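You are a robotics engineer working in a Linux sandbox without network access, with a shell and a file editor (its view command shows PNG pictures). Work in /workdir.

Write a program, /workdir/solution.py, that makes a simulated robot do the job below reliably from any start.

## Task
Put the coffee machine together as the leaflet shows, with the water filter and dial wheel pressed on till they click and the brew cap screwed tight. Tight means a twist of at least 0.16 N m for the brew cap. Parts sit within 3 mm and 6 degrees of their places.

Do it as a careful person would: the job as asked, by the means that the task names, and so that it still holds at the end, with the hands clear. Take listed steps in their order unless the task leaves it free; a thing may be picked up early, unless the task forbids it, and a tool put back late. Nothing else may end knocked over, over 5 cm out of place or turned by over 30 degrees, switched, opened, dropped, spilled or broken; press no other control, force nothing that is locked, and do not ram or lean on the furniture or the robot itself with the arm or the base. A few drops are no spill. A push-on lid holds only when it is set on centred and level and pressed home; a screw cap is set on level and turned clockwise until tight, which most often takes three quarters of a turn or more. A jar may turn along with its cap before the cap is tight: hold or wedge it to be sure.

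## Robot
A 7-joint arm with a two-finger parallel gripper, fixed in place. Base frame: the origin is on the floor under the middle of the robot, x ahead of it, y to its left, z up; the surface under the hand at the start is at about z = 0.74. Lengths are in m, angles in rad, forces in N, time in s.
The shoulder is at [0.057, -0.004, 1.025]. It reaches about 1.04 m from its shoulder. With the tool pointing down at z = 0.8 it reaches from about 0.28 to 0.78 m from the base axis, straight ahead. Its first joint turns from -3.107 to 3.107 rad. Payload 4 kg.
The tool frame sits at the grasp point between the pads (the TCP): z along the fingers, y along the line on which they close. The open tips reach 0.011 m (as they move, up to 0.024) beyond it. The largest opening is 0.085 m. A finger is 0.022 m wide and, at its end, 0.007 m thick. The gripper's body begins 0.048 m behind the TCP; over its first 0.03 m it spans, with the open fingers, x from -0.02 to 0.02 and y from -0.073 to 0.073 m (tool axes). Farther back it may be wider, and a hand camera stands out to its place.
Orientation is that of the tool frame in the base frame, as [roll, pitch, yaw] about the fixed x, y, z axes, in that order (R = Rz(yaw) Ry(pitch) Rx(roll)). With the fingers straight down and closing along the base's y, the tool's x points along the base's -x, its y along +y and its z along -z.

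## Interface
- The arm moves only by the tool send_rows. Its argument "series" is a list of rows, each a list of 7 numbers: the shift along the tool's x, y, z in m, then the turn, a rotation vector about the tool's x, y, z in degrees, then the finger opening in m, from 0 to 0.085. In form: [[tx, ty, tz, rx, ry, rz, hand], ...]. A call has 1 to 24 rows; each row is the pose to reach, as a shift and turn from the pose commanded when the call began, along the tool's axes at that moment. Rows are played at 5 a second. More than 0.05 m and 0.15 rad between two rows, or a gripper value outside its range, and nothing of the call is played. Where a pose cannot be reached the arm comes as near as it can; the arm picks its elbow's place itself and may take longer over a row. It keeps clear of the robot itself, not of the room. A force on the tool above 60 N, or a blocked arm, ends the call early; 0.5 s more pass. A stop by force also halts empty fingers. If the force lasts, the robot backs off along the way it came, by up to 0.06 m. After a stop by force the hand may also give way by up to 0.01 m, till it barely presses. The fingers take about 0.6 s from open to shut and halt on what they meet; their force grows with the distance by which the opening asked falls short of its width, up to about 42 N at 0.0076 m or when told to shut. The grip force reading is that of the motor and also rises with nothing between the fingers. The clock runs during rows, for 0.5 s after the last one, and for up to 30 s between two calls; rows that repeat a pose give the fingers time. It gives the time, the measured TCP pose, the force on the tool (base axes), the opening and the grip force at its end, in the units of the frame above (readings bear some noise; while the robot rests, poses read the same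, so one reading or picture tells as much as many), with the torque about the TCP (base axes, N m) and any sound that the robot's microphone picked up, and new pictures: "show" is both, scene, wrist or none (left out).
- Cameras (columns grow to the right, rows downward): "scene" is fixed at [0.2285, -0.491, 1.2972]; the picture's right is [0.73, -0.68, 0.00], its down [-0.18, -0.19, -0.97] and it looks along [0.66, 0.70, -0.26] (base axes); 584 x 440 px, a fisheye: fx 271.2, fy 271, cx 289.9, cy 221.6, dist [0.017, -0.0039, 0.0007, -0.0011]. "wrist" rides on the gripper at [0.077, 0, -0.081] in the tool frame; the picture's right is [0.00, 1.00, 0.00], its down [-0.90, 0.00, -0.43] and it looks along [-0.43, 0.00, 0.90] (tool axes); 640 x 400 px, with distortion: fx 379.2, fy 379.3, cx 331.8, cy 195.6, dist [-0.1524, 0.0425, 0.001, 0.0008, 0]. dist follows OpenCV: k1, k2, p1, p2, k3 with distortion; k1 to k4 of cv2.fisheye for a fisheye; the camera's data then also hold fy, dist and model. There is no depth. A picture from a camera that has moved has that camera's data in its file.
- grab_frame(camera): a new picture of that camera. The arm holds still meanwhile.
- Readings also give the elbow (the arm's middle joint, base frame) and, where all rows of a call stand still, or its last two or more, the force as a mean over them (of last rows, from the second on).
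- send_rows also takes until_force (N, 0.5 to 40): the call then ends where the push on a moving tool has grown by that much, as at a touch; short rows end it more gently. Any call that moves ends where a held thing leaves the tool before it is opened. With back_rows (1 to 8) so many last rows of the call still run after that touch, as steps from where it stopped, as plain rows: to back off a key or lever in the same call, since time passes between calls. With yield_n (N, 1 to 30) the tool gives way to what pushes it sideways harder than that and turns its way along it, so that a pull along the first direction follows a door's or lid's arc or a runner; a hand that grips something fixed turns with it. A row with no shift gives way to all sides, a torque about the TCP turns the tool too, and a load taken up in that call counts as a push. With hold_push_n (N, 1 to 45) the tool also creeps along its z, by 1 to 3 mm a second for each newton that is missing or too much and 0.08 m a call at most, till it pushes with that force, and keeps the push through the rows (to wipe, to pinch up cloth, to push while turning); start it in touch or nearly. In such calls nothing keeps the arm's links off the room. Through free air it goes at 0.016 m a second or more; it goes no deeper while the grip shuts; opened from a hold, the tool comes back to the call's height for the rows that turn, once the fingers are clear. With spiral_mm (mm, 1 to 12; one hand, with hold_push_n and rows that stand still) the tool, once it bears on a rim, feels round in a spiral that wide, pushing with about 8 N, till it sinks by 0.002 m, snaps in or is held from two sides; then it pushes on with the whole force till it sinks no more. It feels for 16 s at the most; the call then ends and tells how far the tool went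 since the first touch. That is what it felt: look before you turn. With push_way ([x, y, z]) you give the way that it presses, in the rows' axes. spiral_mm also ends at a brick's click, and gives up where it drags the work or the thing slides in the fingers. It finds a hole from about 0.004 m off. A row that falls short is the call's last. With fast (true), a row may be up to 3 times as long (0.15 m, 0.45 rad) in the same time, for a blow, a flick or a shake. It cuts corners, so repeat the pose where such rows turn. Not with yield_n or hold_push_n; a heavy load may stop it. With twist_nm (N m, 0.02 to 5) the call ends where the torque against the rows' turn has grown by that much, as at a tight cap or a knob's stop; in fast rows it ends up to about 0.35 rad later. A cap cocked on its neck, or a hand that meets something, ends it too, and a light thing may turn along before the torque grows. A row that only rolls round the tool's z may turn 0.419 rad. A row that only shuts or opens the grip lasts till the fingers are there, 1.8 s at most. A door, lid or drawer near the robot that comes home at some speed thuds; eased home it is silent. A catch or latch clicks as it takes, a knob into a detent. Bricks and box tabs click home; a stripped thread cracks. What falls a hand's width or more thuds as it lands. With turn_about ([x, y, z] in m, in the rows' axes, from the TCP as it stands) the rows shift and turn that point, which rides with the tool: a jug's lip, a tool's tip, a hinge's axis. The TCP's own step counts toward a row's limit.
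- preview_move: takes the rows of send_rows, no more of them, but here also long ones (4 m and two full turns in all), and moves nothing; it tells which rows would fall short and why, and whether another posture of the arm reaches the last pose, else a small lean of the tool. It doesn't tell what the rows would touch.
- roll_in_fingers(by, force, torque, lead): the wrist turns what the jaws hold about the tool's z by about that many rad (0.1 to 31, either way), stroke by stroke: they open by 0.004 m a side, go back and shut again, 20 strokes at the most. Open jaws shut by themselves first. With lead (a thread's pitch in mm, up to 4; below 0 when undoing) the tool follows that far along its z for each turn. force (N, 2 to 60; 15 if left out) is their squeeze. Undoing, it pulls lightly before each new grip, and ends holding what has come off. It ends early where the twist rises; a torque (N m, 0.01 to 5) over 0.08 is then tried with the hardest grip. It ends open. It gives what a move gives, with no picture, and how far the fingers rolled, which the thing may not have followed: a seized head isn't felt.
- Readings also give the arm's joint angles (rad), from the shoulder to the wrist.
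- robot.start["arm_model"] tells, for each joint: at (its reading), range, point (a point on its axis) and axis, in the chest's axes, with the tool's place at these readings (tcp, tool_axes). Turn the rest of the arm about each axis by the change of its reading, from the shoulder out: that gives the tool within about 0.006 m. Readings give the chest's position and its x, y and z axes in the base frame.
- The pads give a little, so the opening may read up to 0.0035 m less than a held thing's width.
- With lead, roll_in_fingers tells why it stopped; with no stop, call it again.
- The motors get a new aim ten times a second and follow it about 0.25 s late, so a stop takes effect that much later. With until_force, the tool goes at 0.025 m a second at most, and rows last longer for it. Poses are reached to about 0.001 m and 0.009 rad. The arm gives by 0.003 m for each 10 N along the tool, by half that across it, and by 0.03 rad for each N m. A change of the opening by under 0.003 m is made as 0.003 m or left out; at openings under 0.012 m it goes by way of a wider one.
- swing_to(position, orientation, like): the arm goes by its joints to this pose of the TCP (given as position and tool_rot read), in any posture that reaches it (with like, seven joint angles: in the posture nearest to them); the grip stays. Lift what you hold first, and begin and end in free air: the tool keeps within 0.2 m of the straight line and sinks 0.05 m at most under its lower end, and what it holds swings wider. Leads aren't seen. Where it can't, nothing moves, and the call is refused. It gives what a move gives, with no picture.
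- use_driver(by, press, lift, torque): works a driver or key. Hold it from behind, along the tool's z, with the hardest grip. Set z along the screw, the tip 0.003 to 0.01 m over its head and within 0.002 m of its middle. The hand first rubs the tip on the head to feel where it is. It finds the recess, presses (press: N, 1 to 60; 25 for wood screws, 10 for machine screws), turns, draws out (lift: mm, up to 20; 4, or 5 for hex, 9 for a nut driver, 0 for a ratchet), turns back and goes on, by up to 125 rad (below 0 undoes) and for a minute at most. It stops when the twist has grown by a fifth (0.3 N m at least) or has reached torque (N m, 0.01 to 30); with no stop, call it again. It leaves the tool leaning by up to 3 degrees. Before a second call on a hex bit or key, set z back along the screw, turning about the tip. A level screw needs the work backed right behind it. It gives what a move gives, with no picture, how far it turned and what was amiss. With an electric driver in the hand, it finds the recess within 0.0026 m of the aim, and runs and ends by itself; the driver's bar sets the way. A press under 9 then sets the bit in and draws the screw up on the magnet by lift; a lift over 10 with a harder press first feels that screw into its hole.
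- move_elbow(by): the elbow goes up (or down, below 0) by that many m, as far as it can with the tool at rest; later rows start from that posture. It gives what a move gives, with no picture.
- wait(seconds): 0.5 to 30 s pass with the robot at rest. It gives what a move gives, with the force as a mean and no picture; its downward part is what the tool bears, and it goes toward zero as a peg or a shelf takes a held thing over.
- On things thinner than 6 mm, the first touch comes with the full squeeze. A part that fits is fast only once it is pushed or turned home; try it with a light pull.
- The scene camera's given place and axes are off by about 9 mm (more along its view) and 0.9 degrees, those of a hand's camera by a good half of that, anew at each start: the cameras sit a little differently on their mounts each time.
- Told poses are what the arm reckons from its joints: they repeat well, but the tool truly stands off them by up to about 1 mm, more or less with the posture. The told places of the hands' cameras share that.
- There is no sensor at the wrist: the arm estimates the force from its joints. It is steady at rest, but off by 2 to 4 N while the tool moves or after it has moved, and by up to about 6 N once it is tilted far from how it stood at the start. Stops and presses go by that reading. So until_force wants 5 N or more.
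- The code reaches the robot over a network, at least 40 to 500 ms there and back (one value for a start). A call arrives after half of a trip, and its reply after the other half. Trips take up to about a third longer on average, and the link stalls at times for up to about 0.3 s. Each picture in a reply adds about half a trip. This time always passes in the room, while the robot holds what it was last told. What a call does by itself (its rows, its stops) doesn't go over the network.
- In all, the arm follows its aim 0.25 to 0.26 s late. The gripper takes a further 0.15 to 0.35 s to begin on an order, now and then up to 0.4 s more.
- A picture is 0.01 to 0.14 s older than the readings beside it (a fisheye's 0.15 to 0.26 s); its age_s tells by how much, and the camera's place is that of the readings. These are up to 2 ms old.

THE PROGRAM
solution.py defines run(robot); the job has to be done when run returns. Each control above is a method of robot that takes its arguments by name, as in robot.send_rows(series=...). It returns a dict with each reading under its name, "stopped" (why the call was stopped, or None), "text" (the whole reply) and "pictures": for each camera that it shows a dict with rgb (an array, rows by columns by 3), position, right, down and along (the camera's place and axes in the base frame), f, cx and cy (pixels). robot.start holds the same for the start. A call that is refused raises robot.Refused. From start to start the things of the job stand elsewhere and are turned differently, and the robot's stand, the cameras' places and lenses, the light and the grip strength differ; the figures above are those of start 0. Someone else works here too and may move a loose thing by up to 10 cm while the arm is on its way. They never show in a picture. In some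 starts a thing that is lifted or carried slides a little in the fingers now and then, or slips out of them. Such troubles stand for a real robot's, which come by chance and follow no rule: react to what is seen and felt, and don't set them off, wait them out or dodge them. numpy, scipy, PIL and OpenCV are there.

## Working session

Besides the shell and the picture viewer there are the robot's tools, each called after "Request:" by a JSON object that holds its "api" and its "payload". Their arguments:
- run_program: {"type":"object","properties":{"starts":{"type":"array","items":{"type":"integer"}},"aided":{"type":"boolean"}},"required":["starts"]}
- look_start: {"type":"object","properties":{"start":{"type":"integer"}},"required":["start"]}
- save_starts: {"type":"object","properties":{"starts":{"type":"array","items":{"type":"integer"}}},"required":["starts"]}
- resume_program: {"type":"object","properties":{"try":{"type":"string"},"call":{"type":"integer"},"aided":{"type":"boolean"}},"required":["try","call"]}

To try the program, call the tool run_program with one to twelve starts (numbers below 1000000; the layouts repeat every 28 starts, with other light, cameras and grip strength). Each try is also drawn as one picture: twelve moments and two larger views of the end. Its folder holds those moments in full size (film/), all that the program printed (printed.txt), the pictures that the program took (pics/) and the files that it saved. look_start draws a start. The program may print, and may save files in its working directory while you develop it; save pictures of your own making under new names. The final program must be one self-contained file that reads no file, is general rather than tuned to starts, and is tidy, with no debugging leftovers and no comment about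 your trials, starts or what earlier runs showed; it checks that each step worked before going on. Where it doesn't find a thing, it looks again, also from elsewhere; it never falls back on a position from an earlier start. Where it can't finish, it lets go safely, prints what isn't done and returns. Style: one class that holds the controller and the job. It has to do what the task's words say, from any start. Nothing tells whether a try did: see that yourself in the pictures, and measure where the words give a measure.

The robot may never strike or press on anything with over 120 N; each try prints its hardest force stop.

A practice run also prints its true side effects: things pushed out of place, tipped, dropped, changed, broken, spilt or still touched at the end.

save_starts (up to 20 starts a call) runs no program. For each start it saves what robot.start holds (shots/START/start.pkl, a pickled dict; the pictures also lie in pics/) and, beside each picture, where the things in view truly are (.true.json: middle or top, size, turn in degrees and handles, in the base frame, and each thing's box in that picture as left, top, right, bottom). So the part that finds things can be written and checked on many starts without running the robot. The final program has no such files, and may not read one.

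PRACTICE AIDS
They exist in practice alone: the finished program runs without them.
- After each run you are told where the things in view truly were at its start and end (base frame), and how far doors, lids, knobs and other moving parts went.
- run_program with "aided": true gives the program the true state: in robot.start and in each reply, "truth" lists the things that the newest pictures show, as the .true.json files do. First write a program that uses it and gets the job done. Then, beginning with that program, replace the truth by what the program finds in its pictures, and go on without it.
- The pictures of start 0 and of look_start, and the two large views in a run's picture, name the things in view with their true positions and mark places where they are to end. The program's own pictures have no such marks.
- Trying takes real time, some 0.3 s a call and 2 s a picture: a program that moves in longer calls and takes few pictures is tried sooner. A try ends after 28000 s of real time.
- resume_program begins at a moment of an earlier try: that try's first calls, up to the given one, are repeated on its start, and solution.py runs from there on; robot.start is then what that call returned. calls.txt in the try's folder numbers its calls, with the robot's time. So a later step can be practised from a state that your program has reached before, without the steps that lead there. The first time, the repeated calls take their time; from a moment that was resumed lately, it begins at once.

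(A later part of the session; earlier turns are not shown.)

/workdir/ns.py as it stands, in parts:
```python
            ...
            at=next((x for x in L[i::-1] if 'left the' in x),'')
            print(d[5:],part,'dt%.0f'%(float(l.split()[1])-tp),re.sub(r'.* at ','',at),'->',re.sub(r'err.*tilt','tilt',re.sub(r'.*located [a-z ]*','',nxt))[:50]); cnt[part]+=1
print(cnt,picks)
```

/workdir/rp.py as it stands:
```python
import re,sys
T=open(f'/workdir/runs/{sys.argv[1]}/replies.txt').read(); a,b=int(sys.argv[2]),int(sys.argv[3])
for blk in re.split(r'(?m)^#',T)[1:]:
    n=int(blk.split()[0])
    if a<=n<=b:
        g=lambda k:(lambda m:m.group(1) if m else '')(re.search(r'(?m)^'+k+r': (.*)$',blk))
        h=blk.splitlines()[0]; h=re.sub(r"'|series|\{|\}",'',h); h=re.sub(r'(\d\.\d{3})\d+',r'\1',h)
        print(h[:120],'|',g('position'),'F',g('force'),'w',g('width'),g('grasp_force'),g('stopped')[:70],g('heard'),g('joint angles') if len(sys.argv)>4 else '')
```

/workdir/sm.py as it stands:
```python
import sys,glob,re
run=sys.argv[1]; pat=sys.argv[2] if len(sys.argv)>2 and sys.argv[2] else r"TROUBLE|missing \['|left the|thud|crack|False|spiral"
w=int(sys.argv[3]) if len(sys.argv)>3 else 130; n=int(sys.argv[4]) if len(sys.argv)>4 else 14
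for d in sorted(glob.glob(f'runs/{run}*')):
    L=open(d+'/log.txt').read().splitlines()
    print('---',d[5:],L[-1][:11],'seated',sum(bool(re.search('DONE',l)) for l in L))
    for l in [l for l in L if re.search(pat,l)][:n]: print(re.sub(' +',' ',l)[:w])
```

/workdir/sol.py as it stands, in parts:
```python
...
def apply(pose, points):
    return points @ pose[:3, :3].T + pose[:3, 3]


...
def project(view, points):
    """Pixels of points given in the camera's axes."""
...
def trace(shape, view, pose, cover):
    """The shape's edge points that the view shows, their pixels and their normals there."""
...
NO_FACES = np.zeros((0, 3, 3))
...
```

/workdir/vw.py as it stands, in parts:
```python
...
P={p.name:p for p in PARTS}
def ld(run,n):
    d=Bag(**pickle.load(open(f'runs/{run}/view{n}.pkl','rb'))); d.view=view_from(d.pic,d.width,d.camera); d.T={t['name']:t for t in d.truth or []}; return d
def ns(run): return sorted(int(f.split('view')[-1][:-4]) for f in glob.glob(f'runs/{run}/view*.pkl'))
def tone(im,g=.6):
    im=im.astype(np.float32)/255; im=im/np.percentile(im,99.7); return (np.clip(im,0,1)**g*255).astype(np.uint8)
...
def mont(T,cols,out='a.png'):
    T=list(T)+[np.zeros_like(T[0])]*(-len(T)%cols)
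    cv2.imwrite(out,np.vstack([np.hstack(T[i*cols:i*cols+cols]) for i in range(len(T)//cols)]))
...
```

```bash
cd /workdir; sed -n '/DROP road dial/,/^ 47[0-9]/p' runs/018_start19/log.txt | cut -c1-170 | head -50; cat vw.py ep.py
```

```text
 376   979 DROP road dial wheel at [278 -39 67] seat [63 -56 40]
 378   982 !! TROUBLE dropped on purpose in insert < fit_part < fit_part
 386   997   SEEK [626 86 750] up0 e0.78 c1.00 r0.77 true [625 88 749] 180  4s
 397  1024   SEEK [627 86 750] up0 e0.54 c0.97 r0.52 true [625 88 749] 180  4s
 397  1024 located dial wheel [627 86 740] up0 err[2.0 -1.7 0.5] tilt180 e0.54 c0.97
 397  1024 plan w32 lean5 at[0 0 8] g0.6 s0.4 t0.4 5s
 410  1054 picked width 32.0 force 28.0
 414  1061   load same [-0.0 -0.2] t0.3 e0.37>0.37 err[0.7 -0.6 0.7] tilt180
 414  1061   machine seen [-2.3 0.1 -0.1][-0.0 -0.0 0.0] e0.61 n307 
 416  1065   > send_rows stopped=stopped in row 6: the force on the tool changed by as much a {} F [-1.2, -0.3, -1.0] at [0.4314, 0.2442, 0.8137]
 416  1065   advance short 12.3 off [0.0 -0.3 12.3] F [-1.2 -0.3 -1.0]
 417  1082   > send_rows stopped=None {'the tool went since the first touch': [-0.0004, 0.001, -0.0023]} F [-4.4, -0.2, 3.9] at [0.4311, 0.2452, 0.8113]
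 418  1083   press 9 {'spiral_mm': 4} moved [0.0 0.9 -2.3] F [-3.8 0.1 1.8] fast False
 419  1084   > send_rows stopped=stopped in row 4: the force on the tool changed by as much a {} F [-2.6, -0.8, 0.4] at [0.4309, 0.2444, 0.8114]
 419  1084   advance short 10.0 off [-0.5 -0.7 10.0] F [-2.6 -0.8 0.4]
 421  1086   load same [0.1 -2.0] t0.8 e0.14>0.39 err[2.0 -0.4 0.4] tilt180
 421  1086   machine seen [-2.2 0.2 0.0][-0.0 -0.0 0.0] e0.60 n301 
 424  1090   > send_rows stopped=stopped in row 6: the force on the tool changed by as much a {} F [-2.6, 0.9, -1.6] at [0.4317, 0.2445, 0.8116]
 424  1090   advance short 12.1 off [0.2 -0.0 12.1] F [-2.6 0.9 -1.6]
 425  1108   > send_rows stopped=None {'the tool went since the first touch': [0.0003, -0.0015, -0.0002]} F [1.1, 1.0, 4.6] at [0.4319, 0.243, 0.8111]
 426  1108   press 9 {'spiral_mm': 4} moved [-1.1 -1.5 -0.3] F [0.3 1.2 1.7] fast False
 427  1110   > send_rows stopped=stopped in row 4: the force on the tool changed by as much a {} F [-1.4, 0.7, -0.9] at [0.4297, 0.2422, 0.8112]
 427  1110   advance short 11.7 off [-0.9 -0.8 11.7] F [-1.4 0.7 -0.9]
 428  1112 !! TROUBLE it would not go in in insert < insert < fit_part
 431  1119   > send_rows stopped=stopped in row 8: the held thing left the tool; the commande {} F [0.3, -0.4, -1.9] at [0.6348, 0.0215, 0.7898]
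 431  1119 !! TROUBLE it slipped out of the fingers in take < follow < move
 439  1135   SEEK [668 -3 750] up0 e0.73 c1.00 r0.73 true [666 1 749] 180  4s
 450  1168   SEEK [668 -1 750] up0 e0.56 c0.97 r0.54 true [666 1 749] 180  4s
 450  1168 located dial wheel [668 -1 740] up0 err[2.1 -2.2 0.5] tilt180 e0.56 c0.97
 450  1168 plan w32 lean-5 at[0 0 8] g0.6 s0.4 t0.4 5s
 461  1204 picked width 31.3 force 28.4
 465  1211   load same [0.4 -0.4] t-0.2 e0.34>0.34 err[1.7 -1.5 0.5] tilt179
 465  1211   machine seen [-1.8 0.6 0.1][-0.1 -0.1 -0.1] e0.63 n287 
 468  1216   > send_rows stopped=stopped in row 6: the force on the tool changed by as much a {} F [-0.6, -0.1, 0.0] at [0.4355, 0.2432, 0.8141]
 468  1216   advance short 12.0 off [0.6 0.3 12.0] F [-0.6 -0.1 0.0]
 469  1233   > send_rows stopped=None {'the tool went since the first touch': [0.0017, -0.0002, -0.0007]} F [-2.6, 2.0, 5.3] at [0.4369, 0.243, 0.8132]
 470  1234   press 9 {'spiral_mm': 4} moved [1.8 -1.8 -1.1] F [-1.0 1.6 2.3] fast False
from sol import *
import pickle,sys,glob
P={p.name:p for p in PARTS}
def ld(run,n):
    d=Bag(**pickle.load(open(f'runs/{run}/view{n}.pkl','rb'))); d.view=view_from(d.pic,d.width,d.camera); d.T={t['name']:t for t in d.truth or []}; return d
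def ns(run): return sorted(int(f.split('view')[-1][:-4]) for f in glob.glob(f'runs/{run}/view*.pkl'))
def tone(im,g=.6):
    im=im.astype(np.float32)/255; im=im/np.percentile(im,99.7); return (np.clip(im,0,1)**g*255).astype(np.uint8)
def draw(d,sc=1,items=None,crop=None,label=''):
    im=cv2.resize(tone(d.pic['rgb'][...,::-1]),None,fx=sc,fy=sc,interpolation=cv2.INTER_CUBIC); v=d.view
    if items is None:
        items=[(MACHINE,v.from_base@d.machine,(0,255,0))] if d.machine is not None else []
        items+=[(P[n].shape,v.from_base@d.machine@P[n].seat,(255,255,0)) for n in d.seated]
        if d.held: items.append((P[d.held[0]].shape,inverse(d.camera.mount)@d.held[1],(0,0,255)))
    for shape,pose,c in items:
        for p in trace(shape,v,pose,NO_FACES)[1]: cv2.circle(im,tuple(((p+.5)*sc-.5).round().astype(int)),0 if sc<2 else 1,c,-1)
    if crop: x,y,w,h=[int(k*sc) for k in crop]; im=im[y:y+h,x:x+w]
    im=im[::-1,::-1].copy(); cv2.putText(im,label,(5,15),0,.5,(0,255,255)); return im
def mont(T,cols,out='a.png'):
    T=list(T)+[np.zeros_like(T[0])]*(-len(T)%cols)
    cv2.imwrite(out,np.vstack([np.hstack(T[i*cols:i*cols+cols]) for i in range(len(T)//cols)]))
if __name__=='__main__':
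    run,cols,sc=sys.argv[1],int(sys.argv[2]),float(sys.argv[3]); plain=sys.argv[4]=='p'
    mont([draw(ld(run,int(n)),sc,[] if plain else None,label=n) for n in sys.argv[5:]],cols)
"""replays search/inspect episodes offline"""
from vw import *
import time,re
def builder(run,d):
    st=pickle.load(open(sorted(glob.glob(f'runs/{run}/state*.pkl'),key=lambda s:int(s.split('state')[-1][:-4]))[0],'rb'))
    B=CoffeeMachineBuilder.__new__(CoffeeMachineBuilder); vars(B).update(st); B.failures=Counter(); B.misses=[]; B.held=None
    B.places=dict(d.places); B.seated=[P[n] for n in d.seated]; B.machine=d.machine; B.lost=None; return B
def show(r,t):
    return 'None' if not r else 'err%s up%.0f e%.2f c%.2f k%.2f n%d r%.2f v%.0f'%(np.round((r.middle-t['centre'])*1e3).astype(int),np.arccos(np.clip(r.pose[2,2],-1,1))/DEG,r.edge,r.colour,r.contrast,r.count,r.rank,0)
def episode(run,n,name,half,k=3,lost=None,top=0):
    D=[ld(run,m) for m in [m for m in ns(run) if m<=n][-k:]]; p=P[name]; t=[d.T[name] for d in D if name in d.T][-1]; B=builder(run,D[-1]); B.places.pop(name,None)
    V=[d.view for d in D]; c=np.array(t['centre']); B.lost=frame(c+(.01,.01,.03)); t0=time.process_time()
    fits=[]; w=B.weigh
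    def spy(*a): fits.append(w(*a)); return fits[-1]
    B.weigh=spy
    r=B.seek(p,relief(V,c,half),V,FLOORS,[frame(c-p.middle+(.003,.003,0))])
    print(run[4:],n,name,'tilt',t['tilt'],show(r,t),'%.0fs'%(time.process_time()-t0))
    seen=[r]
    for f in sorted(fits,key=lambda f:-f.rank):
        if len(seen)>top: break
        if all(g is None or norm(f.middle-g.middle)>.01 or f.pose[:3,2]@g.pose[:3,2]<.9 for g in seen): seen.append(f); print('      ',show(f,t),'p%.2f'%f.prior)
    return r
if __name__=='__main__':
    for run,n,name,half,k in (('017_start35',112,'drip cup',.3,3),('017_start35',125,'drip cup',.12,3),('017_start35',160,'drip cup',.12,3),('017_start35',216,'drip cup',.12,2),('017_start35',189,'drip cup',.12,2),('017_start35',280,'drip cup',.12,2),('017_start35',302,'drip cup',.12,2),
        ('017_start27',481,'coffee capsule',.3,3),('017_start27',492,'coffee capsule',.12,3),('017_start27',285,'water filter',.3,3),('017_start31',133,'drip grid',.3,3),('017_start30',223,'dial wheel',.3,3),('017_start27',62,'capsule bin',.3,3)):
        episode(run,n,name,half,k,top=0)
```

```bash
cd /workdir; cat > cr.py <<'E'
"""crops around a part's true centre: cr.py out scale run:name:n,n,..."""
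from vw import *
def crop(run,name,n,half=60,sc=3,pose=None):
    d=ld(run,n); t=d.T.get(name)
    if not t: return np.zeros((2*half*sc,2*half*sc,3),np.uint8)
    c=project(d.view,apply(d.view.from_base,np.array([t['centre']])))[0]
    im=cv2.copyMakeBorder(tone(d.pic['rgb'][...,::-1]),300,300,300,300,0)
    x,y=(c.round().astype(int)+300); im=cv2.resize(im[y-half:y+half,x-half:x+half],None,fx=sc,fy=sc,interpolation=cv2.INTER_CUBIC)
    if pose is not None:
        for p in trace(P[name].shape,d.view,d.view.from_base@pose,NO_FACES)[1]: cv2.circle(im,tuple(((p-c.round()+half+.5)*sc-.5).round().astype(int)),0,(0,0,255),-1)
    im=im[::-1,::-1].copy(); cv2.putText(im,'%s %d'%(run[4:],n),(5,15),0,.5,(0,255,255)); return im
if __name__=='__main__':
    half,sc,cols=map(int,sys.argv[1:4]); T=[]
    for a in sys.argv[4:]:
        run,name,nn=a.split(':')
        for n in nn.split(','):
            if n[0]=='<':
                k,m=n[1:].split('@'); T+=[crop(run,name,q,half,sc) for q in [q for q in ns(run) if q<=int(m)][-int(k):]]
            else: T.append(crop(run,name,int(n),half,sc))
    mont(T,cols)
E
python3 cr.py 45 3 4 "018_start19:dial wheel:<4@397" "018_start39:dial wheel:<4@392"
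```

```text
(no output)
```

View /workdir/a.png

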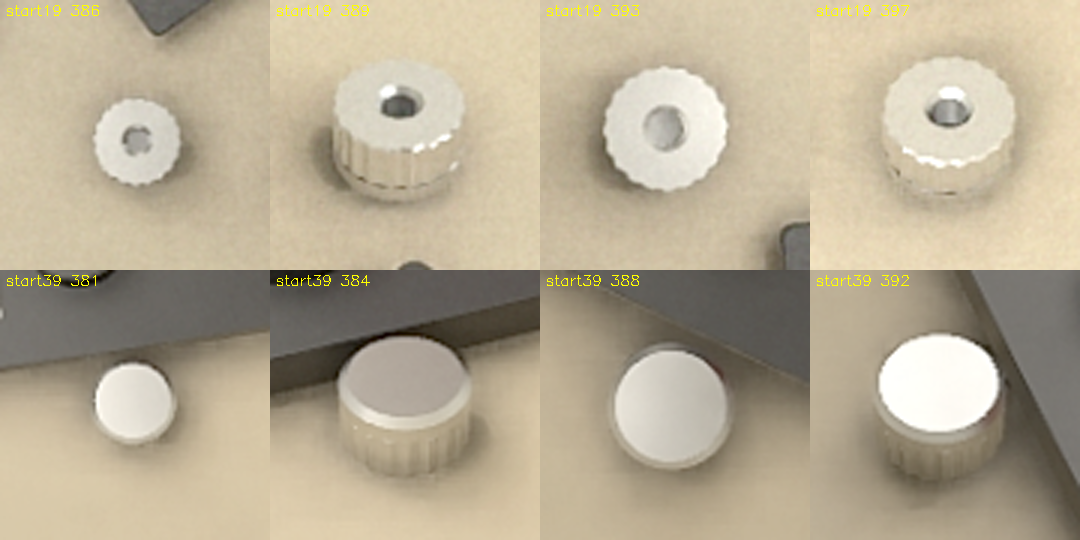

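```bash
cd /workdir; for s in 36 24 20; do python3 sm.py 018_start$s "DROP|located|TROUBLE|FAILED|INSEAT" 125 400 | grep -v "on purpose" | sed 's/ in [a-z_]* < .*//; s/located [a-z ]*//' | awk '/DROP|---/{n=0} {n++; if (n<=9 || /FAILED/) print}' | head -64; done
```

```text
--- 018_start36 2345  5560  seated 6
 42 90 [315 381 740] up0 err[-1.2 1.2 0.2] yaw-0.3 tilt0 e0.62 c0.96
 59 125 DROP seat capsule bin at [-54 -80 50] seat [-52 9 50]
 78 175 [496 52 752] up8 err[-0.1 1.8 -0.5] yaw0.2 tilt7 e0.67 c0.94
 106 237 [376 -280 740] up0 err[-0.5 1.1 0.2] yaw0.5 tilt0 e0.58 c0.97
 134 291 !! TROUBLE it is not home
 145 318 [456 55 800] up90 err[-28.2 -61.5 9.5] yaw175.1 tilt0 e0.31 c0.85
 150 345 !! TROUBLE it is no longer where it was
 160 361 [489 140 769] up8 err[3.9 1.1 0.5] yaw-3.0 tilt0 e0.51 c0.57
 160 361 !! TROUBLE no grasp is free
 169 402 [502 55 799] up94 err[16.1 -62.4 7.8] yaw178.9 tilt0 e0.31 c0.85
 270 702 FAILED capsule bin TRUE c[-52 10 50] exp[-52 9 50] ft[28 73] yaw0 tilt0
 292 751 DROP road drip cup at [-146 34 186] seat [-52 -67 23]
 313 806 [287 282 771] up180 err[-0.2 1.0 -0.3] yaw0.1 tilt180 e0.82 c0.98
 342 872 [371 -292 769] up90 err[-0.9 1.4 0.1] yaw0.6 tilt90 e0.68 c0.92
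 369 922 [364 -294 740] up0 err[-1.1 0.9 -0.3] yaw0.2 tilt0 e0.62 c0.93
 403 986 [416 381 740] up0 err[-0.2 0.6 0.4] yaw0.3 tilt0 e0.85 c0.95
 416 1022 DROP road drip grid at [-53 -89 99] seat [-52 -67 40]
 435 1071 [484 44 778] up1 err[-0.2 0.9 -0.3] yaw0.3 tilt0 e0.85 c0.86
 471 1136 [367 -135 740] up0 err[-0.8 1.2 0.5] tilt0 e0.56 c0.99
 483 1161 !! TROUBLE it slipped out of the fingers
 500 1200 [494 38 775] up78 err[21.3 129.7 21.0] tilt90 e0.66 c0.83
 500 1200 !! TROUBLE no grasp is free
 510 1232 [510 46 792] up92 err[40.9 120.0 35.6] tilt90 e0.46 c0.90
 515 1246 !! TROUBLE it is no longer where it was
 524 1260 [511 46 793] up95 err[41.7 119.8 36.6] tilt90 e0.46 c0.92
 646 1628 FAILED dial wheel TRUE c[-101 -207 16] exp[63 -56 40] ft[-3 35] yaw35 tilt90
 662 1682 DROP road water tank at [-119 -87 215] seat [59 72 65]
 703 1792 [921 138 769] up90 err[637.5 67.5 -0.1] yaw-62.3 tilt90 e0.30 c0.84
 703 1792 !! TROUBLE no grasp is free
 713 1819 [943 141 771] up90 err[651.0 65.2 2.1] yaw-72.1 tilt90 e0.29 c0.78
 713 1819 !! TROUBLE no grasp is free
 722 1845 [940 139 771] up90 err[647.8 63.9 2.2] yaw-72.3 tilt90 e0.31 c0.74
 722 1845 !! TROUBLE no grasp is free
 731 1872 [939 139 771] up90 err[647.3 64.0 2.4] yaw-71.8 tilt90 e0.32 c0.77
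 731 1872 !! TROUBLE no grasp is free
 966 2460 FAILED water tank TRUE c[-368 -13 29] exp[59 72 65] ft[0 58] yaw66 tilt90
1046 2627 DROP seat water filter at [60 72 83] seat [59 72 60]
1064 2678 [580 221 749] up0 err[-0.9 0.9 2.1] tilt0 e0.63 c0.78
1064 2678 INSEAT
1099 2751 !! TROUBLE it has slid in the fingers
1114 2775 [410 347 740] up0 err[-1.2 0.4 0.3] tilt0 e0.60 c0.94
1154 2845 !! TROUBLE it is not home
1162 2865 [582 221 747] up1 err[-0.6 0.6 -0.2] tilt0 e0.66 c0.80
1162 2865 INSEAT
1232 3008 !! TROUBLE it is not home
1704 4055 FAILED water filter TRUE c[61 72 56] exp[59 72 60] ft[7 106] yaw-42 tilt0
1728 4100 DROP seat tank lid at [60 72 141] seat [59 72 129]
1744 4150 [581 221 846] up2 err[-0.7 1.2 0.3] yaw0.8 tilt0 e0.57 c0.94
1744 4150 INSEAT
1783 4243 !! TROUBLE it is not home
1789 4258 [580 222 846] up2 err[-0.8 1.5 0.1] yaw1.0 tilt0 e0.60 c0.95
1789 4258 INSEAT
1828 4358 !! TROUBLE it is not home
1834 4373 [568 284 765] up180 err[0.5 -5.2 -7.4] yaw0.2 tilt20 e0.34 c0.84
1834 4373 !! TROUBLE no grasp is free
1951 4593 FAILED tank lid TRUE c[55 143 20] exp[59 72 129] ft[-2 41] yaw-179 tilt20
1969 4637 DROP road brew chamber at [104 236 101] seat [-52 70 134]
1990 4688 [640 372 762] up90 err[-0.3 0.3 0.0] tilt90 e0.61 c0.89
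2020 4747 [421 329 762] up90 err[-0.4 0.7 0.0] tilt90 e0.58 c0.81
2053 4808 [410 350 740] up0 err[-0.6 0.1 0.0] tilt0 e0.61 c0.87
2083 4875 [358 471 740] up0 err[-0.0 0.7 0.0] tilt0 e0.71 c0.90
2096 4906 DROP road coffee capsule at [-50 94 198] seat [-52 70 160]
2117 4954 [526 384 740] up0 err[-0.6 0.7 0.0] tilt0 e0.62 c0.93
--- 018_start24 2508  6311  seated 4
 46 115 [486 168 740] up0 err[0.1 -0.6 0.2] yaw-0.1 tilt0 e0.51 c0.93
 63 151 DROP seat capsule bin at [-53 -75 51] seat [-52 9 50]
 82 209 [456 -121 747] up1 err[-0.3 0.3 0.4] yaw0.6 tilt0 e0.62 c0.92
 117 290 [613 192 740] up0 err[-1.1 -0.1 -0.3] yaw0.4 tilt0 e0.67 c0.92
 155 378 [556 400 740] up0 err[-0.6 -0.9 0.4] yaw0.4 tilt0 e0.83 c0.92
 170 410 DROP road drip grid at [94 148 49] seat [-52 -67 40]
 191 468 [598 109 740] up0 err[-0.3 -0.4 0.4] yaw-0.2 tilt0 e0.84 c0.90
 221 536 [607 185 740] up0 err[-0.2 -0.4 0.4] yaw-0.2 tilt0 e0.82 c0.94
 251 598 [338 6 740] up0 err[-0.8 -1.1 0.5] tilt0 e0.52 c0.92
 266 639 DROP road dial wheel at [-51 18 178] seat [63 -56 40]
 282 691 [453 -29 875] up3 err[-0.5 -1.5 0.6] tilt0 e0.72 c0.60
 315 765 [378 -235 740] up0 err[0.3 0.3 0.4] yaw0.7 tilt0 e0.37 c0.99
 329 791 DROP road water tank at [10 -44 217] seat [59 72 65]
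 401 994 NOT FOUND {'name': 'water tank', 'centre': [0.554, -0.195, 0.797], 'size': [0.085, 0.058, 0.115],
 401 994 FAILED water tank TRUE c[44 -152 57] exp[59 72 65] ft[11 102] yaw-89 tilt93
 409 1020 [596 -462 758] up90 err[-0.8 -0.7 0.0] tilt90 e0.68 c0.89
 416 1036 !! TROUBLE the hand met something
 425 1053 [596 -462 758] up90 err[-0.6 -0.5 0.0] tilt90 e0.68 c0.89
 450 1112 [424 -281 740] up0 err[-0.6 -0.6 0.3] tilt0 e0.55 c0.94
 467 1163 DROP seat water filter at [59 72 108] seat [59 72 60]
 485 1212 [563 28 748] up0 err[-1.1 0.3 1.7] tilt0 e0.69 c0.76
 485 1212 INSEAT
 549 1342 !! TROUBLE it is not home
 557 1357 [565 28 748] up0 err[-1.2 -0.2 1.6] tilt0 e0.68 c0.82
 557 1357 INSEAT
 618 1481 !! TROUBLE it is not home
 626 1497 [565 29 749] up0 err[-0.8 0.3 2.0] tilt0 e0.68 c0.81
 626 1497 INSEAT
1278 2899 FAILED water filter TRUE c[59 71 56] exp[59 72 60] ft[7 106] yaw61 tilt0
1318 2993 DROP road tank lid at [77 7 160] seat [59 72 129]
1337 3041 [588 -39 772] up43 err[-0.1 1.1 -1.2] yaw0.6 tilt44 e0.45 c0.81
1337 3041 !! TROUBLE no grasp is free
1347 3070 [588 -39 772] up44 err[-0.3 1.0 -0.9] yaw0.7 tilt44 e0.41 c0.80
1347 3070 !! TROUBLE no grasp is free
1357 3100 [589 -42 775] up54 err[0.1 0.3 0.3] yaw1.5 tilt44 e0.37 c0.90
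1357 3100 !! TROUBLE no grasp is free
1365 3134 [588 -40 774] up45 err[-0.2 0.6 1.2] yaw0.4 tilt44 e0.47 c0.45
1365 3134 !! TROUBLE no grasp is free
1447 3379 FAILED tank lid TRUE c[49 -94 42] exp[59 72 129] ft[12 71] yaw172 tilt44
1468 3445 DROP road brew chamber at [-22 170 130] seat [-52 70 134]
1488 3495 [508 105 749] up12 err[0.2 -3.7 -3.9] tilt16 e0.36 c0.70
1493 3516 !! TROUBLE it is no longer where it was
1504 3536 [503 107 790] up169 err[-0.6 -5.2 -9.2] tilt16 e0.40 c0.64
1511 3564 !! TROUBLE the hand met something
1524 3595 [506 101 793] up175 err[0.4 -7.7 -6.3] tilt15 e0.47 c0.63
1529 3615 !! TROUBLE it is no longer where it was
1540 3633 [507 101 740] up0 err[1.6 -6.2 -11.0] tilt15 e0.30 c0.62
1545 3662 !! TROUBLE it is no longer where it was
1702 4095 FAILED brew chamber TRUE c[39 83 35] exp[-52 70 134] ft[6 65] yaw-4 tilt15
1723 4139 DROP road coffee capsule at [-69 211 45] seat [-52 70 160]
1744 4191 [415 143 757] up92 err[0.2 -0.9 0.5] tilt90 e0.59 c0.77
1748 4205 !! TROUBLE the hand met something
1759 4225 [415 143 757] up91 err[0.3 -0.9 0.5] tilt90 e0.60 c0.78
1765 4247 !! TROUBLE the hand met something
1778 4279 [415 143 757] up91 err[0.3 -1.1 0.3] tilt90 e0.61 c0.78
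1782 4294 !! TROUBLE the hand met something
1793 4314 [415 143 756] up90 err[0.1 -0.9 0.0] tilt90 e0.61 c0.78
1797 4328 !! TROUBLE the hand met something
1980 4783 FAILED coffee capsule TRUE c[-50 46 192] exp[-52 70 160] ft[177 207] yaw120 tilt0
2025 4886 DROP seat brew cap at [-52 71 187] seat [-52 70 161]
2041 4930 [440 44 880] up1 err[-0.4 -0.6 -1.0] tilt0 e0.65 c0.30
2041 4930 INSEAT
2060 4987 !! TROUBLE it is caught on something
--- 018_start20 1136  2830  seated 10
 44 92 [358 433 740] up0 err[-0.3 -0.2 0.2] yaw0.6 tilt0 e0.70 c0.99
 60 124 DROP seat capsule bin at [-53 -84 52] seat [-52 9 50]
 79 178 [403 115 752] up8 err[0.1 0.6 -0.6] yaw0.1 tilt8 e0.71 c0.98
 107 260 [382 455 740] up0 err[-0.4 0.6 0.2] yaw-0.1 tilt0 e0.72 c0.99
 144 350 [619 240 740] up0 err[0.1 0.7 -0.3] yaw0.5 tilt0 e0.80 c0.97
 161 388 DROP seat drip cup at [-52 -90 36] seat [-52 -67 23]
 180 437 [398 114 753] up8 err[0.2 0.0 -0.8] yaw-0.2 tilt9 e0.68 c0.96
 211 500 [380 456 740] up0 err[-0.5 0.6 -0.3] yaw0.2 tilt0 e0.81 c0.98
 241 564 [407 275 740] up0 err[0.1 0.2 0.4] yaw0.1 tilt0 e0.91 c0.89
 253 589 DROP road drip grid at [-152 -88 66] seat [-52 -67 40]
 274 636 [417 212 740] up0 err[-0.4 0.1 0.4] yaw-0.2 tilt0 e0.91 c0.86
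 309 712 [309 50 740] up0 err[-0.2 -0.3 0.5] tilt0 e0.65 c0.94
 325 744 DROP seat dial wheel at [63 -55 62] seat [63 -56 40]
 344 794 [416 -5 771] up0 err[0.4 0.4 -0.7] tilt0 e0.72 c0.70
 344 794 INSEAT
 399 895 [614 -365 740] up0 err[0.5 0.8 0.4] yaw-0.3 tilt0 e0.68 c0.99
 414 924 DROP seat water tank at [60 72 80] seat [59 72 65]
 430 980 [545 -18 747] up1 err[1.0 0.9 0.0] yaw0.2 tilt0 e0.71 c0.68
 430 980 INSEAT
 444 1025 [352 -206 758] up90 err[0.7 0.0 0.0] tilt90 e0.79 c0.95
 472 1084 [545 -325 740] up0 err[1.0 0.6 0.3] tilt0 e0.67 c0.92
 485 1116 DROP road water filter at [60 72 187] seat [59 72 60]
 500 1162 [544 -19 751] up0 err[0.5 0.3 -1.4] tilt0 e0.65 c0.72
 500 1162 INSEAT
 520 1200 [513 -175 740] up0 err[0.2 -0.3 0.6] yaw-0.4 tilt0 e0.72 c0.98
 533 1221 DROP road tank lid at [132 77 160] seat [59 72 129]
 554 1267 [509 -151 740] up0 err[0.3 0.3 0.6] yaw0.2 tilt0 e0.69 c0.98
 582 1323 [488 372 740] up0 err[-0.2 0.4 0.0] tilt0 e0.73 c0.85
 596 1360 DROP seat brew chamber at [-53 71 173] seat [-52 70 134]
 612 1406 [557 92 850] up0 err[0.3 0.2 -0.8] tilt0 e0.65 c0.79
 612 1406 INSEAT
 626 1439 [610 359 740] up0 err[0.0 1.2 0.0] tilt0 e0.76 c0.97
 641 1471 DROP seat coffee capsule at [-52 71 183] seat [-52 70 160]
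 657 1512 [563 92 895] up42 err[0.1 1.2 -0.8] tilt42 e0.67 c0.83
 683 1574 [576 261 740] up0 err[-0.2 1.3 0.0] tilt0 e0.75 c0.98
 718 1640 [710 9 740] up0 err[-0.4 0.7 0.0] tilt0 e0.67 c0.99
 733 1667 DROP seat brew cap at [-52 69 206] seat [-52 70 161]
 749 1716 [557 92 879] up0 err[0.5 0.1 -1.8] tilt0 e0.72 c0.26
 749 1716 INSEAT
 758 1748 !! TROUBLE it is no longer where it was
 766 1770 [557 92 880] up0 err[0.4 0.2 -1.2] tilt0 e0.72 c0.25
 766 1770 INSEAT
 775 1810 !! TROUBLE it is no longer where it was
 783 1833 [558 92 879] up0 err[0.5 0.0 -1.6] tilt0 e0.72 c0.25
 783 1833 INSEAT
 862 2119 DROP road coffee spout at [-42 -24 227] seat [-52 -33 134]
 883 2178 [426 180 750] up2 err[346.7 72.0 9.6] yaw165.4 tilt180 e0.48 c0.60
 896 2211 !! TROUBLE the fingers missed it
 909 2237 [363 104 740] up0 err[283.5 -3.5 0.0] yaw75.4 tilt180 e0.29 c0.87
 914 2265 !! TROUBLE it is no longer where it was
 926 2291 [384 120 787] up0 err[304.6 12.1 47.0] yaw-104.3 tilt180 e0.39 c0.72
 929 2309 !! TROUBLE it is no longer where it was
 942 2332 [390 127 773] up4 err[309.6 18.9 32.8] yaw-103.6 tilt180 e0.32 c0.83
 952 2363 !! TROUBLE the fingers missed it
1136 2830 FAILED coffee spout TRUE c[-0 -406 16] exp[-52 -33 134] ft[0 32] yaw15 tilt180
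```

```bash
cd /workdir; awk '$1>=106 && $1<=135' runs/018_start36/log.txt | cut -c1-210; python3 rp.py 018_start36 124 134 | cut -c1-260 | head -40; echo; awk '$1>=409 && $1<=416 || $1>=1744 && $1<=1797' runs/018_start24/log.txt | grep -v SEEK | cut -c1-230; awk '$1>=75 && $1<=82' runs/018_start39/log.txt | cut -c1-230
```

```text
 106   237 located capsule bin [376 -280 740] up0 err[-0.5 1.1 0.2] yaw0.5 tilt0 e0.58 c0.97
 106   237 plan w56 lean10 at[-0 -23 18] g0.0 s0.1 t0.2 1s
 116   254 picked width 56.2 force 37.5
 120   262   load same [0.5 -0.5] t0.1 e0.59>0.59 err[-0.8 1.4 0.6] yaw0.4 tilt1
 120   262   machine seen [-0.0 1.4 0.0][0.0 0.0 -0.0] e0.42 n200 
 123   270   advance short -1.3 off [0.2 1.4 0.2] F [0.3 -1.2 -0.1]
 124   270   load same [0.6 -0.8] t-0.8 e0.43>0.47 err[-0.4 1.6 0.2] yaw0.0 tilt0
 124   270   letgo at [0.5 -31.3 1.0][-0.1 -0.0 -0.1] F [0.3 -1.2 -0.1]
 131   284   > send_rows stopped=stopped in row 11: the force on the tool changed by as much  {} F [0.1, -3.3, 0.8] at [0.4914, 0.0812, 0.8237]
 132   287   > send_rows stopped=stopped in row 9: the force on the tool changed by as much a {} F [-0.8, -2.2, 1.3] at [0.4919, 0.0811, 0.8237]
 133   289   > send_rows stopped=stopped in row 10: the force on the tool changed by as much  {} F [0.3, -3.3, 0.0] at [0.4916, 0.0813, 0.8238]
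 134   291 !! TROUBLE it is not home in fit_part < fit_part < fit_part
124 grab_frame camera: wrist |  F  w     
125 send_rows : 3 rows last [0.0, 0.0, 0.0, 0.0, 0.0, 0.0, 0.065] | [0.4921, 0.0826, 0.8054] F [0.3, -1.5, 0.2] w 0.0655 0.0   
126 send_rows : 7 rows last [-0.0, 0.0, -0.05, 0.0, -0.0, 0.0, 0.065] | [0.4934, 0.0745, 0.8555] F [-1.5, -1.3, 0.6] w 0.0655 0.1   
127 send_rows : 4 rows last [0.046, 0.000, -0.025, -0.0, -0.0, -0.0, 0.065] | [0.5017, 0.0239, 0.8722] F [-2.0, -1.3, 1.0] w 0.0655 0.1   
128 send_rows : 3 rows last [0.0, 0.0, 0.0, 0.0, 0.0, 0.0, 0.0] | [0.5017, 0.0241, 0.8721] F [-2.0, -1.2, 1.1] w 0.0 30.6   
129 send_rows : 4 rows last [-0.000, -0.000, 0.049, 0.125, 0.114, -0.000, 0.0] | [0.5001, 0.0332, 0.8231] F [-2.2, -2.0, 0.7] w 0.0 30.7   
130 send_rows : 13 rows last [-0.043, -0.000, 0.007, -0.171, 0.0, 0.0, 0.0], until_force: 12 | [0.4929, 0.0773, 0.8237] F [-0.3, -0.6, 0.5] w 0.0 30.4   
131 send_rows : 18 rows last [-0.016, 0.000, 0.003, -0.162, 0.000, 0.056, 0.0], until_force: 8 | [0.4914, 0.0812, 0.8237] F [0.1, -3.3, 0.8] w 0.0 28.6   
132 send_rows : 14 rows last [-0.012, -0.000, 0.002, -0.162, -0.401, -0.281, 0.0], until_force: 10 | [0.4919, 0.0811, 0.8237] F [-0.8, -2.2, 1.3] w 0.0 28.6   
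133 send_rows : 14 rows last [-0.012, -0.0, 0.002, 0.326, 0.114, 0.169, 0.0], until_force: 12 | [0.4916, 0.0813, 0.8238] F [0.3, -3.3, 0.0] w 0.0 27.7   
134 send_rows : 8 rows last [0.014, -0.000, -0.052, 0.0, 0.0, 0.0, 0.0] | [0.4952, 0.0584, 0.873] F [-1.8, -1.1, 0.5] w 0.0 30.1   

 409  1020 located water filter [596 -462 758] up90 err[-0.8 -0.7 0.0] tilt90 e0.68 c0.89
 409  1020 plan w14 lean45 at[0 -3 87] g0.3 s1.6 t1.2 STAGE 4s
 416  1036   > send_rows stopped=stopped in row 4: the force on the tool changed by as much a {} F [1.1, 2.0, 1.6] at [0.6055, -0.3341, 0.8091]
 416  1036 !! TROUBLE the hand met something in move < pick < pick
1744  4191 located coffee capsule [415 143 757] up92 err[0.2 -0.9 0.5] tilt90 e0.59 c0.77
1744  4191 plan w32 lean90 at[-0 -4 14] g0.3 s0.8 t0.1 STAGE 1s
1745  4200   > send_rows stopped=None {'stops so far': '1, the hardest at 83 N'} F [-0.1, 1.0, -2.9] at [0.4664, 0.1461, 0.923]
1746  4201   > send_rows stopped=None {'stops so far': '1, the hardest at 83 N'} F [-0.6, 1.2, -4.3] at [0.4671, 0.1461, 0.9788]
1747  4204   > swing_to stopped=None {'stops so far': '1, the hardest at 83 N'} F [-0.7, 0.3, -3.0] at [0.4004, 0.1324, 0.9785]
1748  4205   > send_rows stopped=stopped in row 6: the force on the tool passed its limit at  {'stops so far': '2, the hardest at 83 N'} F [-3.6, -0.5, 1.3] at [0.4009, 0.1331, 0.8855]
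1748  4205 !! TROUBLE the hand met something in move < go < pick
1749  4207   > send_rows stopped=None {'stops so far': '2, the hardest at 83 N'} F [-2.9, 1.5, -3.6] at [0.4014, 0.1334, 0.8853]
1750  4210   > send_rows stopped=None {'stops so far': '2, the hardest at 83 N'} F [-1.4, 0.7, -3.5] at [0.381, 0.2151, 0.9094]
1752  4212   > send_rows stopped=None {'stops so far': '2, the hardest at 83 N'} F [-1.8, 1.1, -5.2] at [0.3804, 0.2147, 0.9789]
1753  4215   > swing_to stopped=None {'stops so far': '2, the hardest at 83 N'} F [-3.1, 1.4, -3.5] at [0.3958, 0.0856, 0.9788]
1754  4217   > send_rows stopped=None {'stops so far': '2, the hardest at 83 N'} F [-2.6, -0.3, -0.6] at [0.3956, 0.0857, 0.9476]
1756  4219   > send_rows stopped=None {'stops so far': '2, the hardest at 83 N'} F [-3.2, -0.6, -3.5] at [0.3955, 0.0855, 0.9783]
1757  4224   > swing_to stopped=None {'stops so far': '2, the hardest at 83 N'} F [-0.3, 0.5, -3.4] at [0.4667, 0.1462, 0.9781]
1758  4225   > send_rows stopped=None {'stops so far': '2, the hardest at 83 N'} F [-1.0, 0.1, -4.0] at [0.4664, 0.1461, 0.9234]
1759  4225 located coffee capsule [415 143 757] up91 err[0.3 -0.9 0.5] tilt90 e0.60 c0.78
1759  4225 plan w32 lean-90 at[0 4 14] g0.3 s0.7 t0.1 STAGE 1s
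1760  4233   > send_rows stopped=None {'stops so far': '2, the hardest at 83 N'} F [-1.0, 0.3, -4.1] at [0.4664, 0.1462, 0.9235]
1761  4235   > send_rows stopped=None {'stops so far': '2, the hardest at 83 N'} F [-0.8, 1.4, -4.5] at [0.4667, 0.1461, 0.9787]
1762  4243   > swing_to stopped=None {'stops so far': '2, the hardest at 83 N'} F [-1.7, 0.7, -2.4] at [0.4017, 0.134, 0.9783]
1763  4246   > send_rows stopped=None {'stops so far': '2, the hardest at 83 N'} F [-14.3, 4.7, 40.5] at [0.4036, 0.1399, 0.8464]
1765  4247   > send_rows stopped=stopped in row 2: the force on the tool passed its limit at  {'stops so far': '3, the hardest at 86 N'} F [-3.8, 1.0, -4.1] at [0.405, 0.1409, 0.8447]
1765  4247 !! TROUBLE the hand met something in move < pick < pick
1766  4249   > send_rows stopped=None {'stops so far': '3, the hardest at 86 N'} F [-8.6, 8.4, -6.4] at [0.4002, 0.1448, 0.8425]
1767  4251   > send_rows stopped=None {'stops so far': '3, the hardest at 86 N'} F [-1.4, -0.4, -4.6] at [0.4026, 0.1402, 0.9811]
1768  4262   > swing_to stopped=None {'stops so far': '3, the hardest at 86 N'} F [-0.5, 0.0, -3.5] at [0.3804, 0.216, 0.9786]
1769  4264   > send_rows stopped=None {'stops so far': '3, the hardest at 86 N'} F [-1.5, 0.6, -3.6] at [0.38, 0.2162, 0.9094]
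1771  4266   > send_rows stopped=None {'stops so far': '3, the hardest at 86 N'} F [-1.7, 0.5, -4.2] at [0.3806, 0.216, 0.9792]
1772  4269   > swing_to stopped=None {'stops so far': '3, the hardest at 86 N'} F [-3.8, 0.7, -2.9] at [0.3957, 0.0862, 0.9786]
1773  4271   > send_rows stopped=None {'stops so far': '3, the hardest at 86 N'} F [-3.5, 0.0, -2.1] at [0.3962, 0.086, 0.9476]
1775  4273   > send_rows stopped=None {'stops so far': '3, the hardest at 86 N'} F [-2.4, -0.4, -4.1] at [0.3966, 0.086, 0.9789]
1776  4278   > swing_to stopped=None {'stops so far': '3, the hardest at 86 N'} F [-0.5, -0.1, -2.9] at [0.4662, 0.1465, 0.9782]
1777  4279   > send_rows stopped=None {'stops so far': '3, the hardest at 86 N'} F [-0.5, 0.9, -2.4] at [0.4668, 0.1466, 0.9234]
1778  4279 located coffee capsule [415 143 757] up91 err[0.3 -1.1 0.3] tilt90 e0.61 c0.78
1778  4279 plan w32 lean90 at[0 0 14] g0.6 s0.6 t0.0 STAGE 1s
1779  4288   > send_rows stopped=None {'stops so far': '3, the hardest at 86 N'} F [-0.9, -0.1, -2.5] at [0.4669, 0.1465, 0.9235]
1780  4289   > send_rows stopped=None {'stops so far': '3, the hardest at 86 N'} F [0.1, 0.6, -4.6] at [0.4664, 0.1466, 0.9786]
1781  4292   > swing_to stopped=None {'stops so far': '3, the hardest at 86 N'} F [0.0, 0.4, -2.2] at [0.4006, 0.133, 0.9781]
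1782  4294   > send_rows stopped=stopped in row 6: the force on the tool passed its limit at  {'stops so far': '4, the hardest at 86 N'} F [-2.4, 0.2, -2.4] at [0.4018, 0.134, 0.8528]
1782  4294 !! TROUBLE the hand met something in move < go < pick
1783  4296   > send_rows stopped=None {'stops so far': '4, the hardest at 86 N'} F [-8.6, 10.2, -8.3] at [0.398, 0.1387, 0.8504]
1784  4298   > send_rows stopped=None {'stops so far': '4, the hardest at 86 N'} F [-0.7, 0.8, -3.8] at [0.3852, 0.2114, 0.9123]
1786  4300   > send_rows stopped=None {'stops so far': '4, the hardest at 86 N'} F [-1.0, 1.4, -4.8] at [0.3847, 0.2107, 0.9782]
1787  4304   > swing_to stopped=None {'stops so far': '4, the hardest at 86 N'} F [-2.1, 1.3, -3.8] at [0.3952, 0.085, 0.9785]
1788  4305   > send_rows stopped=None {'stops so far': '4, the hardest at 86 N'} F [-2.4, -0.2, -1.4] at [0.3959, 0.0859, 0.9475]
1790  4307   > send_rows stopped=None {'stops so far': '4, the hardest at 86 N'} F [-3.0, -0.4, -4.7] at [0.3961, 0.0856, 0.9786]
1791  4312   > swing_to stopped=None {'stops so far': '4, the hardest at 86 N'} F [-0.7, 0.3, -4.2] at [0.4665, 0.1451, 0.9787]
1792  4314   > send_rows stopped=None {'stops so far': '4, the hardest at 86 N'} F [0.6, 1.3, -2.1] at [0.4673, 0.1452, 0.9223]
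1793  4314 located coffee capsule [415 143 756] up90 err[0.1 -0.9 0.0] tilt90 e0.61 c0.78
1793  4314 plan w32 lean90 at[-0 -8 14] g0.1 s1.0 t0.3 STAGE 1s
1794  4322   > send_rows stopped=None {'stops so far': '4, the hardest at 86 N'} F [0.7, 1.3, -2.1] at [0.4673, 0.1452, 0.9226]
1795  4323   > send_rows stopped=None {'stops so far': '4, the hardest at 86 N'} F [0.3, 0.6, -4.9] at [0.4675, 0.1452, 0.9786]
1796  4326   > swing_to stopped=None {'stops so far': '4, the hardest at 86 N'} F [-0.3, -0.2, -2.3] at [0.4077, 0.1305, 0.9789]
1797  4328   > send_rows stopped=stopped in row 7: the force on the tool passed its limit at  {'stops so far': '5, the hardest at 86 N'} F [-1.4, 0.7, -2.2] at [0.4077, 0.1328, 0.8571]
1797  4328 !! TROUBLE the hand met something in move < go < pick
  75   187   SEEK [669 113 768] up90 e0.69 c0.99 r0.62 true [668 114 768] 90  10s
  75   187 located capsule bin [666 135 768] up90 err[1.3 -1.3 0.1] yaw-163.6 tilt90 e0.69 c0.99
  75   187 plan w3 lean-45 at[6 42 30] g1.6 s3.4 t1.2 STAGE 0s
  82   209   > send_rows stopped=stopped in row 4: the force on the tool changed by as much a {} F [1.6, -0.1, 0.0] at [0.7161, 0.0724, 0.8015]
  82   209 !! TROUBLE the hand met something in move < pick < pick
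```

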